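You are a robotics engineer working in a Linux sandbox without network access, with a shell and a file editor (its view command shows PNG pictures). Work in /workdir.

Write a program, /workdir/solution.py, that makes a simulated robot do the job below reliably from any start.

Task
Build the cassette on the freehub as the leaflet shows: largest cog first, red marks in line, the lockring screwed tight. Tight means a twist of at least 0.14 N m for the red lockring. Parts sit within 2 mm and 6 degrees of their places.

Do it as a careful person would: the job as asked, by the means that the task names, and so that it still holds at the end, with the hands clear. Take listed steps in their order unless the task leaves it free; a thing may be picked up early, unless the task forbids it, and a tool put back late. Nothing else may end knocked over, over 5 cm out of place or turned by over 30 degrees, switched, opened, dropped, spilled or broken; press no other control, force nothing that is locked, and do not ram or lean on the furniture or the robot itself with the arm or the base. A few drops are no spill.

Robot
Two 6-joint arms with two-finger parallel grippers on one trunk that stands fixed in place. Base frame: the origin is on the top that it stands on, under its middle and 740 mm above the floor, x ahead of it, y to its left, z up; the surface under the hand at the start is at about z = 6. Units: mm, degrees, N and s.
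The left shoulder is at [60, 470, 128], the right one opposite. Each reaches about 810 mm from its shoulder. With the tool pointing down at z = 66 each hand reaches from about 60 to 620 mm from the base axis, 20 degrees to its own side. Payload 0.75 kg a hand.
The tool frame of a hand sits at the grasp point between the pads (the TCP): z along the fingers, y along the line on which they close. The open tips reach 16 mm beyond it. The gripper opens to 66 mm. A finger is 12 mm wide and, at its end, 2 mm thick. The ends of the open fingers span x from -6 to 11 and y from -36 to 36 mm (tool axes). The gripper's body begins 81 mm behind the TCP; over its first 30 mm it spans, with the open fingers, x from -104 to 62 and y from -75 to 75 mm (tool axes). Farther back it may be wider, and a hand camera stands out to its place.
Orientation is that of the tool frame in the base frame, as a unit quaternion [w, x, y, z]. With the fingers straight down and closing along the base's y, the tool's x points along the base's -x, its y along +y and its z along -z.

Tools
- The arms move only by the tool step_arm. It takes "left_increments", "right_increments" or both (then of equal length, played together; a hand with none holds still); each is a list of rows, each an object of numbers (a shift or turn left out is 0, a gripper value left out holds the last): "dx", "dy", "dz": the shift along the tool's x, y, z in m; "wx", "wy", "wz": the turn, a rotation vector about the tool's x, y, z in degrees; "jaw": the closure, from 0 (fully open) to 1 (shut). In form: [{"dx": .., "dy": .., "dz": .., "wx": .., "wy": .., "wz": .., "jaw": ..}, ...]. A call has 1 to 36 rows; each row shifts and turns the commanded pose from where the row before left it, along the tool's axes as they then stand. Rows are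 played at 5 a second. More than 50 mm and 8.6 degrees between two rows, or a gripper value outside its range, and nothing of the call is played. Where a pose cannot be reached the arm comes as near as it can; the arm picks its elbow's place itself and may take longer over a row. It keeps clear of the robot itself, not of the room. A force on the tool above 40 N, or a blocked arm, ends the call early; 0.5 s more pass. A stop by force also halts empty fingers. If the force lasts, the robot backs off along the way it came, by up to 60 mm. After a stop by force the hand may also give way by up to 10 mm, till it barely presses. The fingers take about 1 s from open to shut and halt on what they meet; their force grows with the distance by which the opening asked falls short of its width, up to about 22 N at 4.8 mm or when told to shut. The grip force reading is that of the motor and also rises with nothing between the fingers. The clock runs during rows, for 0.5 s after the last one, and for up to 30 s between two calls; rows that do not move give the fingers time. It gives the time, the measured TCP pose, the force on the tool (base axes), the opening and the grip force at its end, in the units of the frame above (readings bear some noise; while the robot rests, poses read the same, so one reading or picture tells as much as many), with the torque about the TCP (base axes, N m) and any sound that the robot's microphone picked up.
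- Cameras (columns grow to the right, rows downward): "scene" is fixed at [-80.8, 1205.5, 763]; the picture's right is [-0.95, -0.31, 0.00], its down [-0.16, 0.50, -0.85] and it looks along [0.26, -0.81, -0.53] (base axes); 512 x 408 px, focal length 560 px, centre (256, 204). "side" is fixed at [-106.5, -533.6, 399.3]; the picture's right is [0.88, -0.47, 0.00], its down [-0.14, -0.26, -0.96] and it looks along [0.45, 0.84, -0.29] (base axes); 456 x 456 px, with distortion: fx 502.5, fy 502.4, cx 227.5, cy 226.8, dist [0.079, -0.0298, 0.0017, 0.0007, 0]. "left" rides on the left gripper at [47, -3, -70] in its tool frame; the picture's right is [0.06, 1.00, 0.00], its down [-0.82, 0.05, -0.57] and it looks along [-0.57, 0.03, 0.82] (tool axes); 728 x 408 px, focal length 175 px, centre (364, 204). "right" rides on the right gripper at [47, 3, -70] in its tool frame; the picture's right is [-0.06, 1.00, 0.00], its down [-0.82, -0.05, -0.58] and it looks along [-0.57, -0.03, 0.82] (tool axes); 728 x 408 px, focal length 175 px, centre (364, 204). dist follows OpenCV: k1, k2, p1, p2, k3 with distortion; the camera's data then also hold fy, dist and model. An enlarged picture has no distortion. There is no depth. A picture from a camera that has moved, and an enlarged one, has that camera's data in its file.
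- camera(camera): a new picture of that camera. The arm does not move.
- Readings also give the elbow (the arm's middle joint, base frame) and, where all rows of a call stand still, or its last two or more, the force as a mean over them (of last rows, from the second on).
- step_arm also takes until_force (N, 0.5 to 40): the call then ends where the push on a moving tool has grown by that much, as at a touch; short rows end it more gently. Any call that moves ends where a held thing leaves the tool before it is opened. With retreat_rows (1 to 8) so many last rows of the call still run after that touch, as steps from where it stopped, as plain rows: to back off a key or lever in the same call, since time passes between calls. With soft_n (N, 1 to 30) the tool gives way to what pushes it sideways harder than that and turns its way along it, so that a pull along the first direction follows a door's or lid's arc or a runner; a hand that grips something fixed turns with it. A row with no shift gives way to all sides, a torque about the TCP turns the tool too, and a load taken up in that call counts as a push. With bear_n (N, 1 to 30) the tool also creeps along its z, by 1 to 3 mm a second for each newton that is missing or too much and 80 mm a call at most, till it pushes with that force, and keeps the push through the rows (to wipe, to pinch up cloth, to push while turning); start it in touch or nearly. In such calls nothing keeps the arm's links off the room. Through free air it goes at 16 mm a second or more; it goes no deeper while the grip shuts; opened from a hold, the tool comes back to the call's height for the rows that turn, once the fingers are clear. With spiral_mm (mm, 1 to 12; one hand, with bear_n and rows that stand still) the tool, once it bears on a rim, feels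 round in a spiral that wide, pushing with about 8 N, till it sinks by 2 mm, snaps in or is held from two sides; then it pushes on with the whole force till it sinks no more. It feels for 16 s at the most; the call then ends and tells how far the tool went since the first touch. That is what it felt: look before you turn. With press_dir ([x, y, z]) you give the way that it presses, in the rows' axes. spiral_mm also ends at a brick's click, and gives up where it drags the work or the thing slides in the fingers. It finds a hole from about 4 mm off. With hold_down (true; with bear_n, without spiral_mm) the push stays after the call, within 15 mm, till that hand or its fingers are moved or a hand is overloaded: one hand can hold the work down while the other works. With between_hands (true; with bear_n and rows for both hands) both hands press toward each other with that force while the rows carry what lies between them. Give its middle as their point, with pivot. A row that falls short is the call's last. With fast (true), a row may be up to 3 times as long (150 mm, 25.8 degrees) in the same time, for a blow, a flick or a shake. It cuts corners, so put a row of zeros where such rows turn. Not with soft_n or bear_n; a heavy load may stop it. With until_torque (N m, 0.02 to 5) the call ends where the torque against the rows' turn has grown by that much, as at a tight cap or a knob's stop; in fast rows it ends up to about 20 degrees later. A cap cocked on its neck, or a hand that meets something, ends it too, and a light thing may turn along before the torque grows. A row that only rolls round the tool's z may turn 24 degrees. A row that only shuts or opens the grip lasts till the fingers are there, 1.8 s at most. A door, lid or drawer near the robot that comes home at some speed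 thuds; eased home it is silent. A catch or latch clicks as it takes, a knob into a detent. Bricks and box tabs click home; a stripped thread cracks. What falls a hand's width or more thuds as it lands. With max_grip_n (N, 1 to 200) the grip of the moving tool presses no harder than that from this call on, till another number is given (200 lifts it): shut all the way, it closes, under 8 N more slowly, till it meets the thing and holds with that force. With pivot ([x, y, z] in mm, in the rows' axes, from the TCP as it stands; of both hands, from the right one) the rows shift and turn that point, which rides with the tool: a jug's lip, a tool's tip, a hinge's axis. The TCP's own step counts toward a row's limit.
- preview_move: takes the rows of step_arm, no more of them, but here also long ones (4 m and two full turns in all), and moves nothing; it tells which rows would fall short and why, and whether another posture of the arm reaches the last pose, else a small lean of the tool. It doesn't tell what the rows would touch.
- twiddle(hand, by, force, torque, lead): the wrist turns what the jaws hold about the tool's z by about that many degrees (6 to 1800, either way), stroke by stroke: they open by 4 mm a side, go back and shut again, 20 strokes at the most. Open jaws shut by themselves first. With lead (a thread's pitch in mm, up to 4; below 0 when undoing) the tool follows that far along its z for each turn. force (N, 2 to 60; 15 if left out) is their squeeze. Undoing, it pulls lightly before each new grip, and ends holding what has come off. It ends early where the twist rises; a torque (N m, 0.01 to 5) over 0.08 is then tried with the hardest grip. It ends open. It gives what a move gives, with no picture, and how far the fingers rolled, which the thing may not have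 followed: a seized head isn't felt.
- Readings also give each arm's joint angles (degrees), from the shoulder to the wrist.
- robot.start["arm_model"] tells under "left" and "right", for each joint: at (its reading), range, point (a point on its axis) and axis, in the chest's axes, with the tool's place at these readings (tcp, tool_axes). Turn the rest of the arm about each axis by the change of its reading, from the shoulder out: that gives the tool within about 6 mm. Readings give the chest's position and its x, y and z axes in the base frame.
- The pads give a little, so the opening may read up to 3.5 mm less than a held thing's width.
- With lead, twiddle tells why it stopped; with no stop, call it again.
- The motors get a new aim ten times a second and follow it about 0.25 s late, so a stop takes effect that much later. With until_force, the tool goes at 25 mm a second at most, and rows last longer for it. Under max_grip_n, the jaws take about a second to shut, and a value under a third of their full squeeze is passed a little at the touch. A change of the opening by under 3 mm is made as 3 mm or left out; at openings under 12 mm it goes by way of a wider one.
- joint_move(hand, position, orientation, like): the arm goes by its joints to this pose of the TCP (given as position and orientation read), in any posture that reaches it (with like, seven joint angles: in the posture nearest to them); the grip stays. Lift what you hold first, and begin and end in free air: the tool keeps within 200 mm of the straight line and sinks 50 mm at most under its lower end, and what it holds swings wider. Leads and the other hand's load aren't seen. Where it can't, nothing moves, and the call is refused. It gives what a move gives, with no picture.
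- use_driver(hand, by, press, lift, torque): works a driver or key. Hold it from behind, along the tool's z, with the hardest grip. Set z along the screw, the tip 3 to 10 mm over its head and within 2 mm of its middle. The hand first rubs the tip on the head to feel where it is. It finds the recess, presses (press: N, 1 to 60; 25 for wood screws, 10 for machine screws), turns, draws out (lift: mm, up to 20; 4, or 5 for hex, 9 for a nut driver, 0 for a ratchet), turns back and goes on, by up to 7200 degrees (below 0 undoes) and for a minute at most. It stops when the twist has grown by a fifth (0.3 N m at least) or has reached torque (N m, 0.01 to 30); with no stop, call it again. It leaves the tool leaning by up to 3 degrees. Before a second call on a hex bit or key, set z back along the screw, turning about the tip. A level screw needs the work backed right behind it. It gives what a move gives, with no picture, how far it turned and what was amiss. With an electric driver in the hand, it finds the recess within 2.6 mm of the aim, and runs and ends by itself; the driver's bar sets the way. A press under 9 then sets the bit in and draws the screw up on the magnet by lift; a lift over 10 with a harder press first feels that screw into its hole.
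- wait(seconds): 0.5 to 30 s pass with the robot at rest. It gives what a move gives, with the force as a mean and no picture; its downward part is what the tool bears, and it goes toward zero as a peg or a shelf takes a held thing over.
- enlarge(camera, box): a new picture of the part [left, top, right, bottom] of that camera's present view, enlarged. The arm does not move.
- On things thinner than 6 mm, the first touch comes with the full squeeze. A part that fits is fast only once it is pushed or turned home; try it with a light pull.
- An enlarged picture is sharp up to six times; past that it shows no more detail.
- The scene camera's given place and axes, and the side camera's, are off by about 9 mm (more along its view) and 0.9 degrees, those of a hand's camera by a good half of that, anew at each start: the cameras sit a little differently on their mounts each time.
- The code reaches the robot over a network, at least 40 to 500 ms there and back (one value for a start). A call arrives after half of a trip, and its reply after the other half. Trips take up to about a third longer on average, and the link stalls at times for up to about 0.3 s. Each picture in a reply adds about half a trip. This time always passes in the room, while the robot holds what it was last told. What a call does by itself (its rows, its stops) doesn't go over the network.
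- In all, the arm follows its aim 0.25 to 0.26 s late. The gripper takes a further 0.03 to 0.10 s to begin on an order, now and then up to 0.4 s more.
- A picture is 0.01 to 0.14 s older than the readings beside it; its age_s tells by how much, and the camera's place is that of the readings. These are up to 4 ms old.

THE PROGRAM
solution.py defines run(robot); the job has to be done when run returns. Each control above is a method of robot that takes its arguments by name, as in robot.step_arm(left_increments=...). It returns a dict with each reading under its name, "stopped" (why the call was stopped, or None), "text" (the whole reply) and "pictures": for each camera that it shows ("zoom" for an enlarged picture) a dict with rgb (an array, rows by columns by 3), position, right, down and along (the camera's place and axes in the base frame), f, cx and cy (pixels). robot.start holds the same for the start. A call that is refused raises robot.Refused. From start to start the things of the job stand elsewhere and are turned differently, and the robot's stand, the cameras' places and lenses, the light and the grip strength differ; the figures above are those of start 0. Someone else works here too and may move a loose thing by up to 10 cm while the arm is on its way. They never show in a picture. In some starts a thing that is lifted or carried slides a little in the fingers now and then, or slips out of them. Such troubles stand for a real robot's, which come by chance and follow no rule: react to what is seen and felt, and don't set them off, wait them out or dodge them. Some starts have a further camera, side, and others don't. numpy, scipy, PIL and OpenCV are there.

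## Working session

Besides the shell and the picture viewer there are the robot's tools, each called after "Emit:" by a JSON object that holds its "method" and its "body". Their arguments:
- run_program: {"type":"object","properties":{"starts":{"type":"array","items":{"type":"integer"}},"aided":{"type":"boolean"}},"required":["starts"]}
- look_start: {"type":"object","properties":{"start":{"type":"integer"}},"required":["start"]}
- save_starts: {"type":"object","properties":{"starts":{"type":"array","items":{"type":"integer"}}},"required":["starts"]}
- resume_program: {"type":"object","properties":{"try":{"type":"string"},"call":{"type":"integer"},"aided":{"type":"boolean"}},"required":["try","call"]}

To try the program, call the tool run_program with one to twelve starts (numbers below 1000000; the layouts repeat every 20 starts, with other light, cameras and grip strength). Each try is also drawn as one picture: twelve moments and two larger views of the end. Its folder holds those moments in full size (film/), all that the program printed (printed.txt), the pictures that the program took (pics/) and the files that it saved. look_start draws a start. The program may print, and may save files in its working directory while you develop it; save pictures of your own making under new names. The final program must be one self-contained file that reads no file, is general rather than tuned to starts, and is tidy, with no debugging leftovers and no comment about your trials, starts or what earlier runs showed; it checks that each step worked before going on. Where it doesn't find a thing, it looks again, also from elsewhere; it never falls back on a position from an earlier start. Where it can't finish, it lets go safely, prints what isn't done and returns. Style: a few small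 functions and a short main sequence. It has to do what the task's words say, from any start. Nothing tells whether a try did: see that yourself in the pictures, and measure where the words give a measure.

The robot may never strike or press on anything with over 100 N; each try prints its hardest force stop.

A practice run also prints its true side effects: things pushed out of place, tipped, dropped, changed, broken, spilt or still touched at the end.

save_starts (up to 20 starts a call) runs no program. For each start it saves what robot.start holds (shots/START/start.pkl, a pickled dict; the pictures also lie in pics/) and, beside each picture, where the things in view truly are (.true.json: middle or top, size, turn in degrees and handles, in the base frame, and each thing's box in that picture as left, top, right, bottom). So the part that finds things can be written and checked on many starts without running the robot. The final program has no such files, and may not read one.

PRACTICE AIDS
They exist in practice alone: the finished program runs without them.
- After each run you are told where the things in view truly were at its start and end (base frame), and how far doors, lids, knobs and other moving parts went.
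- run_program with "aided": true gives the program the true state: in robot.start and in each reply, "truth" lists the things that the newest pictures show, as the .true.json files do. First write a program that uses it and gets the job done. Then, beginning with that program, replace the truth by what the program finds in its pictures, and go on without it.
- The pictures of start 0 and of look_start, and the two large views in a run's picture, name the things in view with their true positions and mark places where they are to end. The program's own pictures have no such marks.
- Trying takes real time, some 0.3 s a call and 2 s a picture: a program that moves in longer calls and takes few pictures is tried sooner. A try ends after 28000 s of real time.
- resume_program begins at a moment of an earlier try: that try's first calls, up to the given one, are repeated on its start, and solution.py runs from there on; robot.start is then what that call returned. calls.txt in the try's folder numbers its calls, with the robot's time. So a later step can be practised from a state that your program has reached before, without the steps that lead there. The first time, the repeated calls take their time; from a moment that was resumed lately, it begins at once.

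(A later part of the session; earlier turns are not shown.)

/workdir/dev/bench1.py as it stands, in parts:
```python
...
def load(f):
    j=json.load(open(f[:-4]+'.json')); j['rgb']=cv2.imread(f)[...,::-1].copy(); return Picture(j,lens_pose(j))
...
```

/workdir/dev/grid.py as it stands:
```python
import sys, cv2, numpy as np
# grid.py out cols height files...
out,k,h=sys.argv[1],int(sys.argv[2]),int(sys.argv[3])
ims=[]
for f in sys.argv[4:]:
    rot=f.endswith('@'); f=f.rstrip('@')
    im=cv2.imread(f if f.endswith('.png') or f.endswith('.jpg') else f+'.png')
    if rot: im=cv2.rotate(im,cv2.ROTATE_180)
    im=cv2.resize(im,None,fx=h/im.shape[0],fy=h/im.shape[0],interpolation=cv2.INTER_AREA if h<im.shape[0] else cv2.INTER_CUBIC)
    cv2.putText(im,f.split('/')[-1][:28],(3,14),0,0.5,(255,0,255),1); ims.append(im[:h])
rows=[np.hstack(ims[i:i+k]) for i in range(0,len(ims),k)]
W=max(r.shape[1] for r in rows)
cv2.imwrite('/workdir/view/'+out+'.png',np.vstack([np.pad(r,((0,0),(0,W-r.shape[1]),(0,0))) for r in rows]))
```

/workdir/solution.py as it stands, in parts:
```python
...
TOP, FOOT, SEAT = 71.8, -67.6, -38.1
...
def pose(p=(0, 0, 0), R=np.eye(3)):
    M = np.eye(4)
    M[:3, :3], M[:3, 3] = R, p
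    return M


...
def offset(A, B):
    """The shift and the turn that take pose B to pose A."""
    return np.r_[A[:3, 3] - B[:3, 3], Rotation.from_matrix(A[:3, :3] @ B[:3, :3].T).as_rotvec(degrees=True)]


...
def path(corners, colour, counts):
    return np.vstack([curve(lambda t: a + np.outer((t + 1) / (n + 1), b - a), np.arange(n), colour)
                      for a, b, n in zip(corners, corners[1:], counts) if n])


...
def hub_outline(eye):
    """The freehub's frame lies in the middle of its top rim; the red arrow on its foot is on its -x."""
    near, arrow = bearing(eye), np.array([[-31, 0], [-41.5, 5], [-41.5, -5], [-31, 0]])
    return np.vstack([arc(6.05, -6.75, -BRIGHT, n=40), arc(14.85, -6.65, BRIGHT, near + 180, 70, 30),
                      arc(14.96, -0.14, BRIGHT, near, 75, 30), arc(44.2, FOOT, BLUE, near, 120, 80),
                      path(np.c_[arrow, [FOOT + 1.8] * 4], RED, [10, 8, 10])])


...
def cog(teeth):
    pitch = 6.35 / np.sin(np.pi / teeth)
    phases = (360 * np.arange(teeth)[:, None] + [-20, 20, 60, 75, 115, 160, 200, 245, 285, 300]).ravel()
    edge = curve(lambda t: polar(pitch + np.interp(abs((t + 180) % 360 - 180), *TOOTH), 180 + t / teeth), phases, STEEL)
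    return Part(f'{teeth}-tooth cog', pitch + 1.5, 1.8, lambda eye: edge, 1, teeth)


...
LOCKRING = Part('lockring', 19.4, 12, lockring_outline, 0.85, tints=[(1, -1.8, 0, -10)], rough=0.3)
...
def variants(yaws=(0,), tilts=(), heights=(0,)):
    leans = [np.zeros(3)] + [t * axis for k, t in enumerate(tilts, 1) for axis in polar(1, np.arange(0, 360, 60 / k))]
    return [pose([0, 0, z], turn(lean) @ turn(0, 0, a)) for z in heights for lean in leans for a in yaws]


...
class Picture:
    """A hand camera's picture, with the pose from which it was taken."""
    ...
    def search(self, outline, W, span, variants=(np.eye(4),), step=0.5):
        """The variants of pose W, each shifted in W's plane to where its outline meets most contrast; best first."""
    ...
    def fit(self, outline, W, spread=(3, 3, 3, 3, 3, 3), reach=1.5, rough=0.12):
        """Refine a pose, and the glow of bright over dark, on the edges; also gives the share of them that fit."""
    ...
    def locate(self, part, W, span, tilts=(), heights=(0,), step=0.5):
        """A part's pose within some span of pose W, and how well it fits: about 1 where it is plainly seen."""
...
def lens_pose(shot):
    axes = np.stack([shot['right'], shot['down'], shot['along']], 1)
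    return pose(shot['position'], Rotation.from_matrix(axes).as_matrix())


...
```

```bash
cd /workdir; cmp solution.py v2/final.py && echo same; for s in 90 91 92 93 94 95 96 97 98 99; do echo "== $s: $(wc -c < runs/062_start$s/printed.txt) bytes printed; $(cmp runs/062_start$s/solution.py solution.py && echo same prog); pics $(ls runs/062_start$s/pics | wc -l)"; cat runs/062_start$s/printed.txt; done; ls runs/062_start90 runs/062_start90/film; ls runs/062_start90/pics | tail -6; tail -32 runs/062_start90/calls.txt | cut -c1-200
```

```text
same
== 90: 0 bytes printed; same prog; pics 418
== 91: 0 bytes printed; same prog; pics 414
== 92: 0 bytes printed; same prog; pics 402
== 93: 0 bytes printed; same prog; pics 426
== 94: 0 bytes printed; same prog; pics 424
== 95: 0 bytes printed; same prog; pics 430
== 96: 0 bytes printed; same prog; pics 424
== 97: 0 bytes printed; same prog; pics 442
== 98: 0 bytes printed; same prog; pics 422
== 99: 0 bytes printed; same prog; pics 430
runs/062_start90:
calls.txt
film
film.png
pics
printed.txt
solution.py

runs/062_start90/film:
00_0s.png
01_58s.png
02_147s.png
03_229s.png
04_445s.png
05_677s.png
06_926s.png
07_1141s.png
08_1564s.png
09_1924s.png
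10_2491s.png
11_2691s.png
988_zoom.json
988_zoom.png
995_zoom.json
995_zoom.png
999_zoom.json
999_zoom.png
1603 2641.3 s step_arm
1604 2644.9 s step_arm
1605 2645.2 s enlarge
1606 2646.6 s step_arm
1607 2647.8 s step_arm
1608 2649.0 s step_arm
1609 2650.8 s step_arm
1610 2652.1 s step_arm
1611 2655.7 s step_arm
1612 2657.6 s step_arm
1613 2659.2 s step_arm
1614 2660.4 s step_arm
1615 2662.1 s step_arm
1616 2662.3 s enlarge
1617 2663.7 s step_arm
1618 2664.9 s step_arm
1619 2666.1 s step_arm
1620 2667.3 s step_arm
1621 2668.5 s step_arm
1622 2669.7 s step_arm
1623 2671.5 s step_arm
1624 2672.7 s step_arm
1625 2674.1 s step_arm
1626 2675.8 s step_arm
1627 2677.1 s step_arm
1628 2678.3 s step_arm
1629 2679.8 s step_arm
1630 2681.8 s step_arm
1631 2683.7 s step_arm
1632 2683.9 s enlarge
1633 2687.3 s step_arm
1634 2690.4 s step_arm
```

View /workdir/runs/062_start90/film.png

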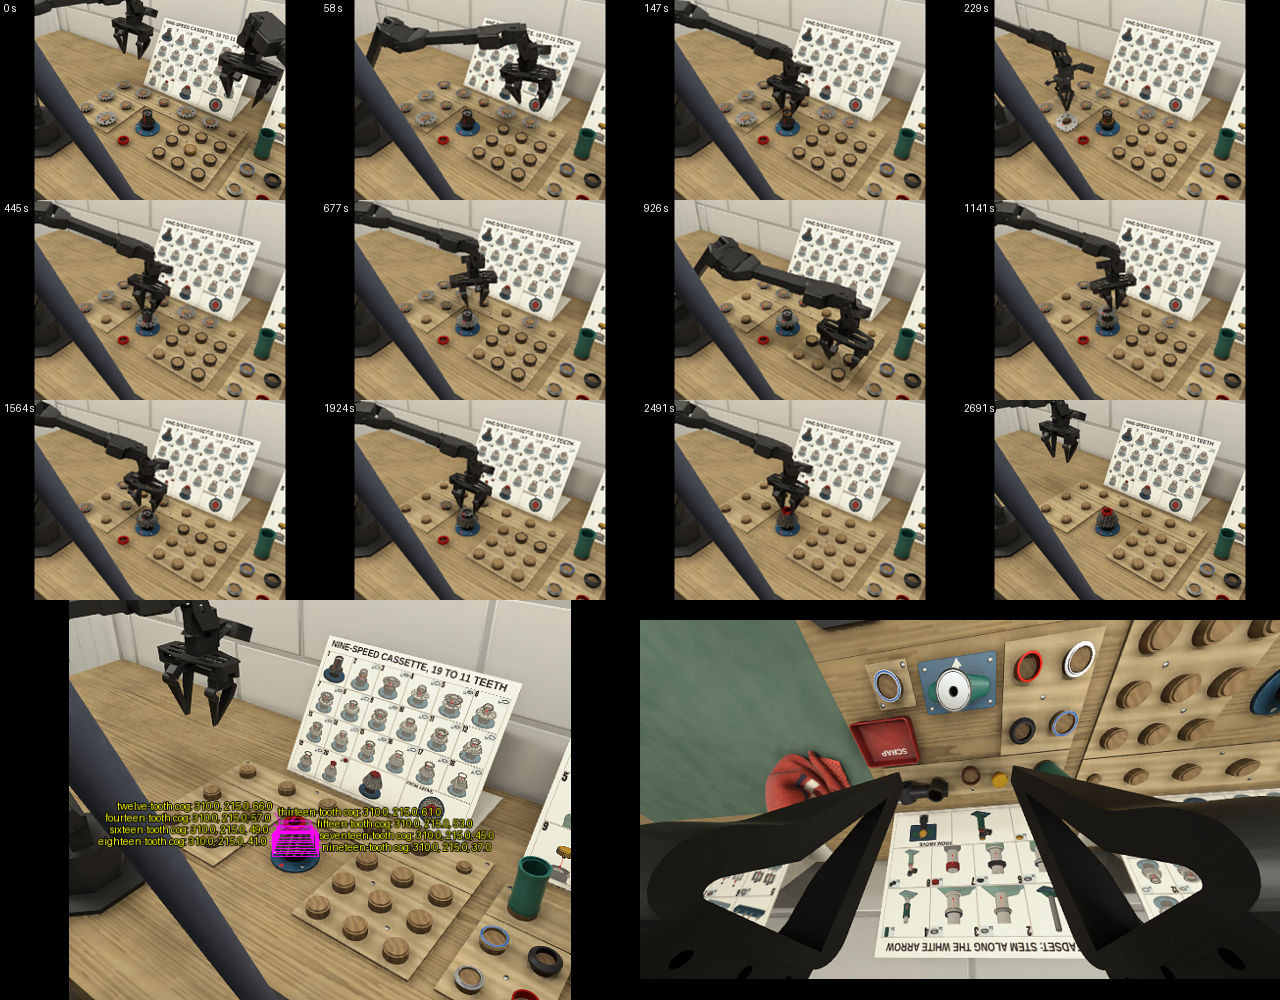

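```bash
cd /workdir; cat > /tmp/end_t.py <<'EOF'
import sys, glob, json, re; sys.path.insert(0,'/workdir')
import numpy as np, cv2
from solution import *
np.set_printoptions(precision=2,suppress=True)
last=[]
for s in range(90,100):
    fs=sorted(glob.glob(f'runs/062_start{s}/pics/*_zoom.png'),key=lambda f:int(f.split('/')[-1].split('_')[0]))
    f=fs[-1]; last.append(f); d=json.load(open(f[:-3]+'json'))
    d['rgb']=cv2.imread(f)[...,::-1]
    pic=Picture(d,lens_pose(d))
    h0=pose([260 if s==93 else 310,215,TOP])
    hub,q=pic.fit(hub_outline,pic.search(hub_outline,h0,15,variants((0,),(3,),(-4,0,4)))[0],(4,4,4,3,3,3),3)
    W,r=pic.locate(LOCKRING,hub,12,(6,12,18),range(4,15,2),0.7)
    print(s,f.split('/')[-1],'hub fit',round(q,2),'ring vs hub top',offset(inv(hub)@W,np.eye(4))[:5],'fit',round(r,2))
open('/tmp/last.txt','w').write(' '.join(last))
EOF
python /tmp/end_t.py; python dev/grid.py out 5 400 $(cat /tmp/last.txt); for s in 90 91 92 93 94 95 96 97 98 99; do echo "== $s"; sed -E 's/^[0-9]+ [0-9.]+ s //' runs/062_start$s/calls.txt | cut -c1-110 | sort | uniq -c; done; rm -rf __pycache__
```

```text
90 1706_zoom.png hub fit 0.32 ring vs hub top [ 2.3   1.01  2.56 -0.56  0.91] fit 1.0
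91 1518_zoom.png hub fit 0.38 ring vs hub top [2.39 0.14 2.53 0.21 0.79] fit 0.97
92 1421_zoom.png hub fit 0.42 ring vs hub top [ 1.82  0.69  3.37 -0.27  0.31] fit 0.96
93 1499_zoom.png hub fit 0.37 ring vs hub top [ 1.47  2.15  3.2  -1.39 -0.19] fit 0.97
94 1535_zoom.png hub fit 0.38 ring vs hub top [ 1.65  0.32  3.97 -0.18  0.25] fit 0.89
95 1613_zoom.png hub fit 0.07 ring vs hub top [ 1.63  2.73  1.09 -5.05 -0.48] fit 0.95
96 1531_zoom.png hub fit 0.37 ring vs hub top [ 1.71  0.95  4.   -0.64  0.59] fit 0.95
97 1697_zoom.png hub fit 0.4 ring vs hub top [ 1.6   1.59  3.32 -1.16  0.09] fit 0.98
98 1504_zoom.png hub fit 0.39 ring vs hub top [ 1.89 -0.81  3.65  0.79  0.53] fit 0.98
99 1838_zoom.png hub fit 0.37 ring vs hub top [ 2.01  0.84  3.18 -0.49  0.24] fit 1.03
== 90
      2 camera
    203 enlarge
      1 joint_move
     70 preview_move
   1358 step_arm
== 91
      2 camera
    201 enlarge
     70 preview_move
   1173 step_arm
== 92
      2 camera
    195 enlarge
     67 preview_move
   1093 step_arm
== 93
      2 camera
    207 enlarge
     76 preview_move
   1143 step_arm
== 94
      2 camera
    206 enlarge
     70 preview_move
   1191 step_arm
== 95
      2 camera
    209 enlarge
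     70 preview_move
   1265 step_arm
== 96
      2 camera
    206 enlarge
     73 preview_move
   1184 step_arm
== 97
      2 camera
    215 enlarge
     70 preview_move
   1341 step_arm
== 98
      2 camera
    205 enlarge
      1 joint_move
     76 preview_move
   1154 step_arm
== 99
      2 camera
    209 enlarge
     67 preview_move
   1483 step_arm
```

View /workdir/view/out.png

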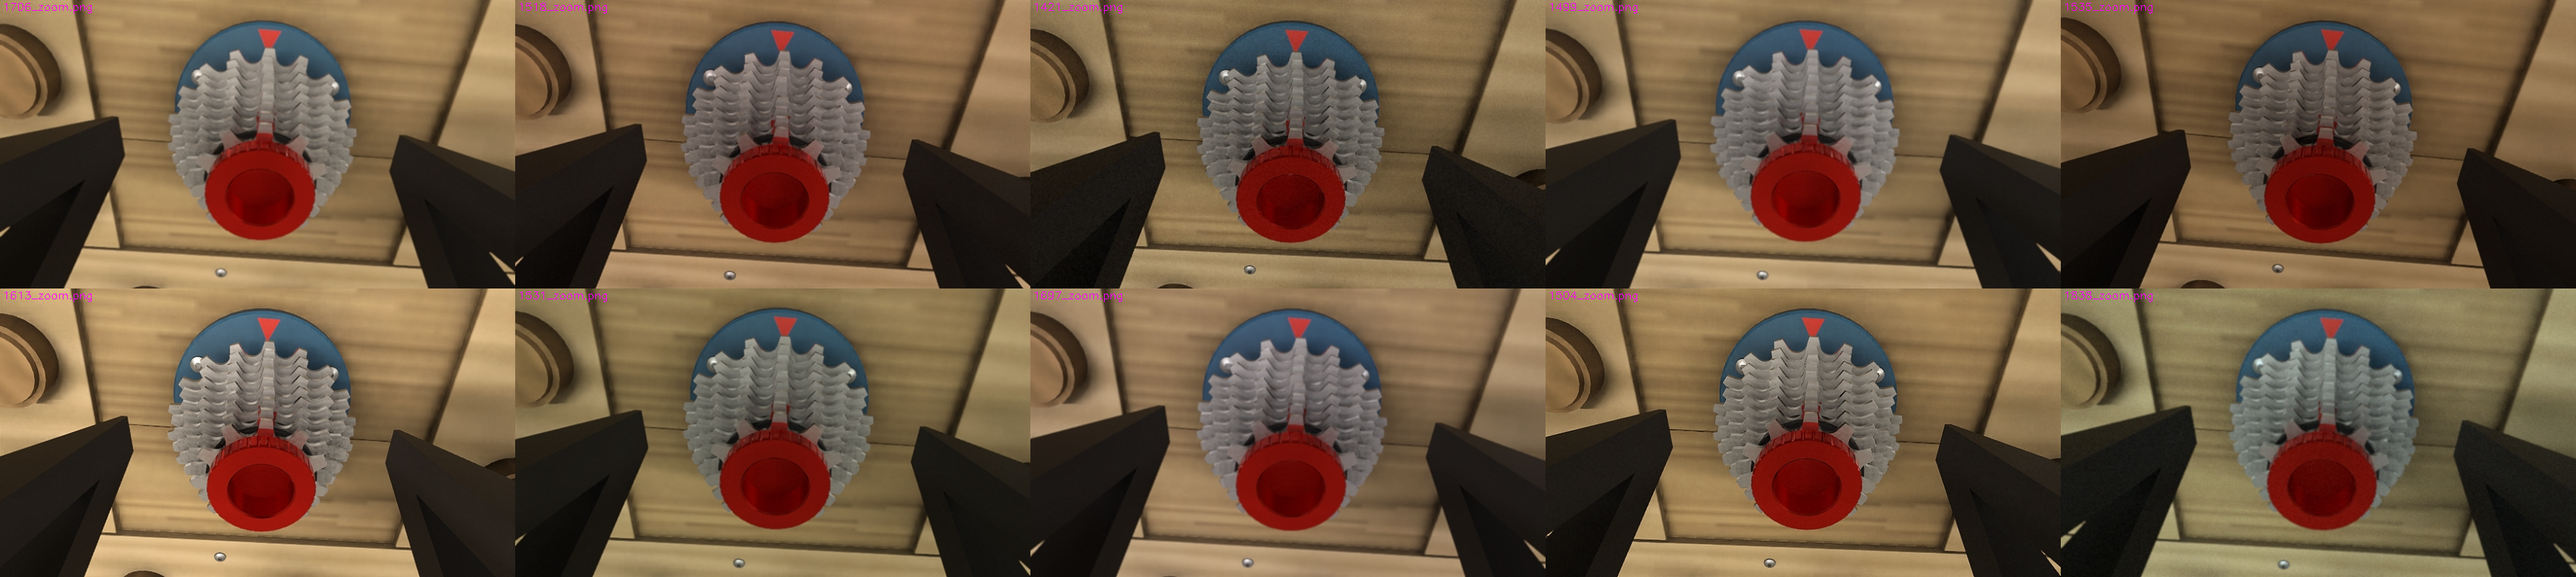

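```bash
cd /workdir; cat > /tmp/end2.py <<'EOF'
import sys, glob, json; sys.path.insert(0,'/workdir'); sys.dont_write_bytecode=True
import numpy as np, cv2
from solution import *
np.set_printoptions(precision=2,suppress=True)
rows=[]
for s in range(90,100):
    fs=sorted(glob.glob(f'runs/062_start{s}/pics/*_zoom.png'),key=lambda f:int(f.split('/')[-1].split('_')[0]))
    d=json.load(open(fs[-1][:-3]+'json')); d['rgb']=cv2.imread(fs[-1])[...,::-1]
    pic=Picture(d,lens_pose(d)); h0=pose([260 if s==93 else 310,215,TOP])
    out=lambda eye:np.vstack([hub_outline(eye)[100:]]+[cog(t).outline(None)+np.eye(10)[2]*(-34.45+4.1*(19-t)) for t in (19,15,11)])
    hub,q=max((pic.fit(out,g,(4,4,4,3,3,3),2) for g in pic.search(out,h0,20,variants((-4,0,4),(3,6),(-6,-3,0,3,6)))[:8]),key=lambda r:r[1])
    W,r=pic.locate(LOCKRING,hub,12,(6,),range(0,9,2),0.7)
    print(s,'stack fit',round(q,2),'ring',offset(inv(hub)@W,np.eye(4))[:5],round(r,2))
    calls=[l.split()[-1] for l in open(f'runs/062_start{s}/calls.txt') if l[0].isdigit()]
    k=0; run=0; armed=False; pick=[]
    for c in calls:
        if c=='preview_move': run+=1; armed=armed or run>=2
        else: run=0
        if c=='enlarge':
            if armed: pick.append(fs[k]); armed=False
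            k+=1
    print('   close looks',len(pick))
    if s in (90,93,96,98):
        ims=[cv2.resize(cv2.imread(f),(130,130),interpolation=cv2.INTER_AREA) for f in pick]
        for i,im in enumerate(ims): cv2.putText(im,f'{s}:{i}',(2,12),0,0.45,(255,0,255),1)
        ims+=[np.zeros((130,130,3),'u1')]*(28-len(ims))
        rows+=[np.hstack(ims[:14]),np.hstack(ims[14:28])]
cv2.imwrite('view/out.png',np.vstack(rows))
EOF
python /tmp/end2.py
```

```text
90 stack fit 0.42 ring [ 1.47 -0.02  3.25  0.22 -0.  ] 0.99
   close looks 25
91 stack fit 0.35 ring [ 2.16 -0.18  3.07  0.38  0.46] 0.97
   close looks 25
92 stack fit 0.37 ring [ 1.79 -0.07  3.16  0.32  0.19] 0.96
   close looks 24
93 stack fit 0.27 ring [2.28 0.1  3.34 0.14 0.6 ] 0.97
   close looks 26
94 stack fit 0.35 ring [ 1.96  0.24  3.81 -0.    0.5 ] 0.89
   close looks 25
95 stack fit 0.18 ring [ 1.61  0.43  4.38 -4.14  0.43] 0.94
   close looks 25
96 stack fit 0.37 ring [ 1.59 -0.01  3.25  0.09  0.29] 0.95
   close looks 26
97 stack fit 0.37 ring [ 2.37  0.19  3.17 -0.08  0.7 ] 0.99
   close looks 25
98 stack fit 0.37 ring [ 2.05 -0.06  3.45  0.22  0.79] 0.97
   close looks 27
99 stack fit 0.38 ring [ 1.76  0.05  2.68  0.13 -0.02] 1.03
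   close looks 24
```

View /workdir/view/out.png

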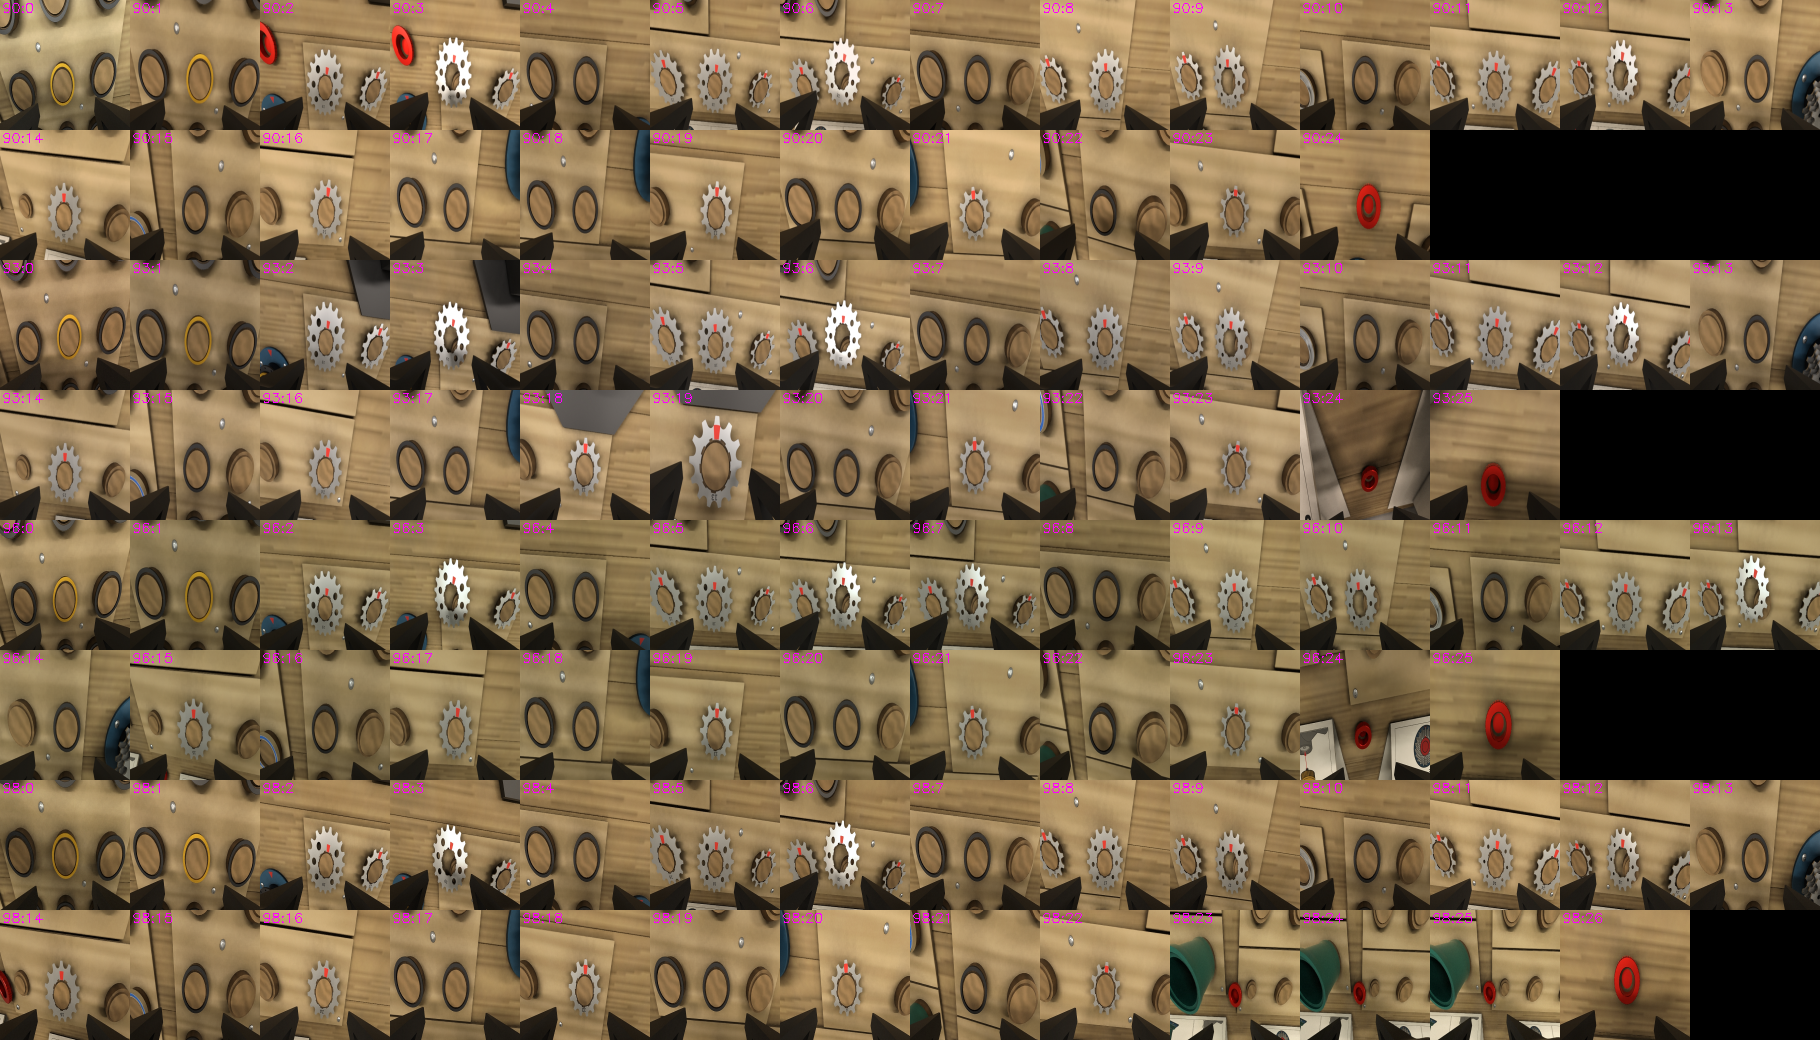

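```bash
cd /workdir; cat > /tmp/end3.py <<'EOF'
import sys, glob, json; sys.path.insert(0,'/workdir'); sys.dont_write_bytecode=True
import numpy as np, cv2
from solution import *
np.set_printoptions(precision=2,suppress=True)
def load(f):
    d=json.load(open(f[:-3]+'json')); d['rgb']=cv2.imread(f)[...,::-1]; return Picture(d,lens_pose(d))
for s in (95,94):
    fs=sorted(glob.glob(f'runs/062_start{s}/pics/*_zoom.png'),key=lambda f:int(f.split('/')[-1].split('_')[0]))
    end=load(fs[-1]); best=[]
    for f in fs[-70:-1]:
        p=load(f); d=offset(p.lens,end.lens)
        if norm(d[:3])<5 and norm(d[3:])<3:
            h0=pose([310,215,TOP])
            best.append((*max((p.fit(hub_outline,g,(4,4,4,3,3,3),3) for g in p.search(hub_outline,h0,30,variants((-12,0,12),(3,6,9),(-6,0,6)))[:4]),key=lambda r:r[1]),f))
    hub,q,f=max(best,key=lambda r:r[1])
    hub,q2=end.fit(hub_outline,hub,(2,2,2,1,1,1),2)
    W,r=end.locate(LOCKRING,hub,12,(6,12),range(0,12,2),0.7)
    print(s,f.split('/')[-1],'hub fit',round(q,2),round(q2,2),'ring',offset(inv(hub)@W,np.eye(4))[:5],round(r,2))
EOF
python /tmp/end3.py; cmp solution.py runs/062_start99/solution.py && echo unchanged; grep -nE "open\(|pickle|truth|LOG|KEEP|imwrite" solution.py
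```

```text
95 1254_zoom.png hub fit 0.89 0.42 ring [ 1.78  0.37  3.37 -0.18  0.12] 0.92
94 1165_zoom.png hub fit 0.86 0.38 ring [ 1.78  0.13  3.7  -0.09  0.36] 0.9
unchanged
```

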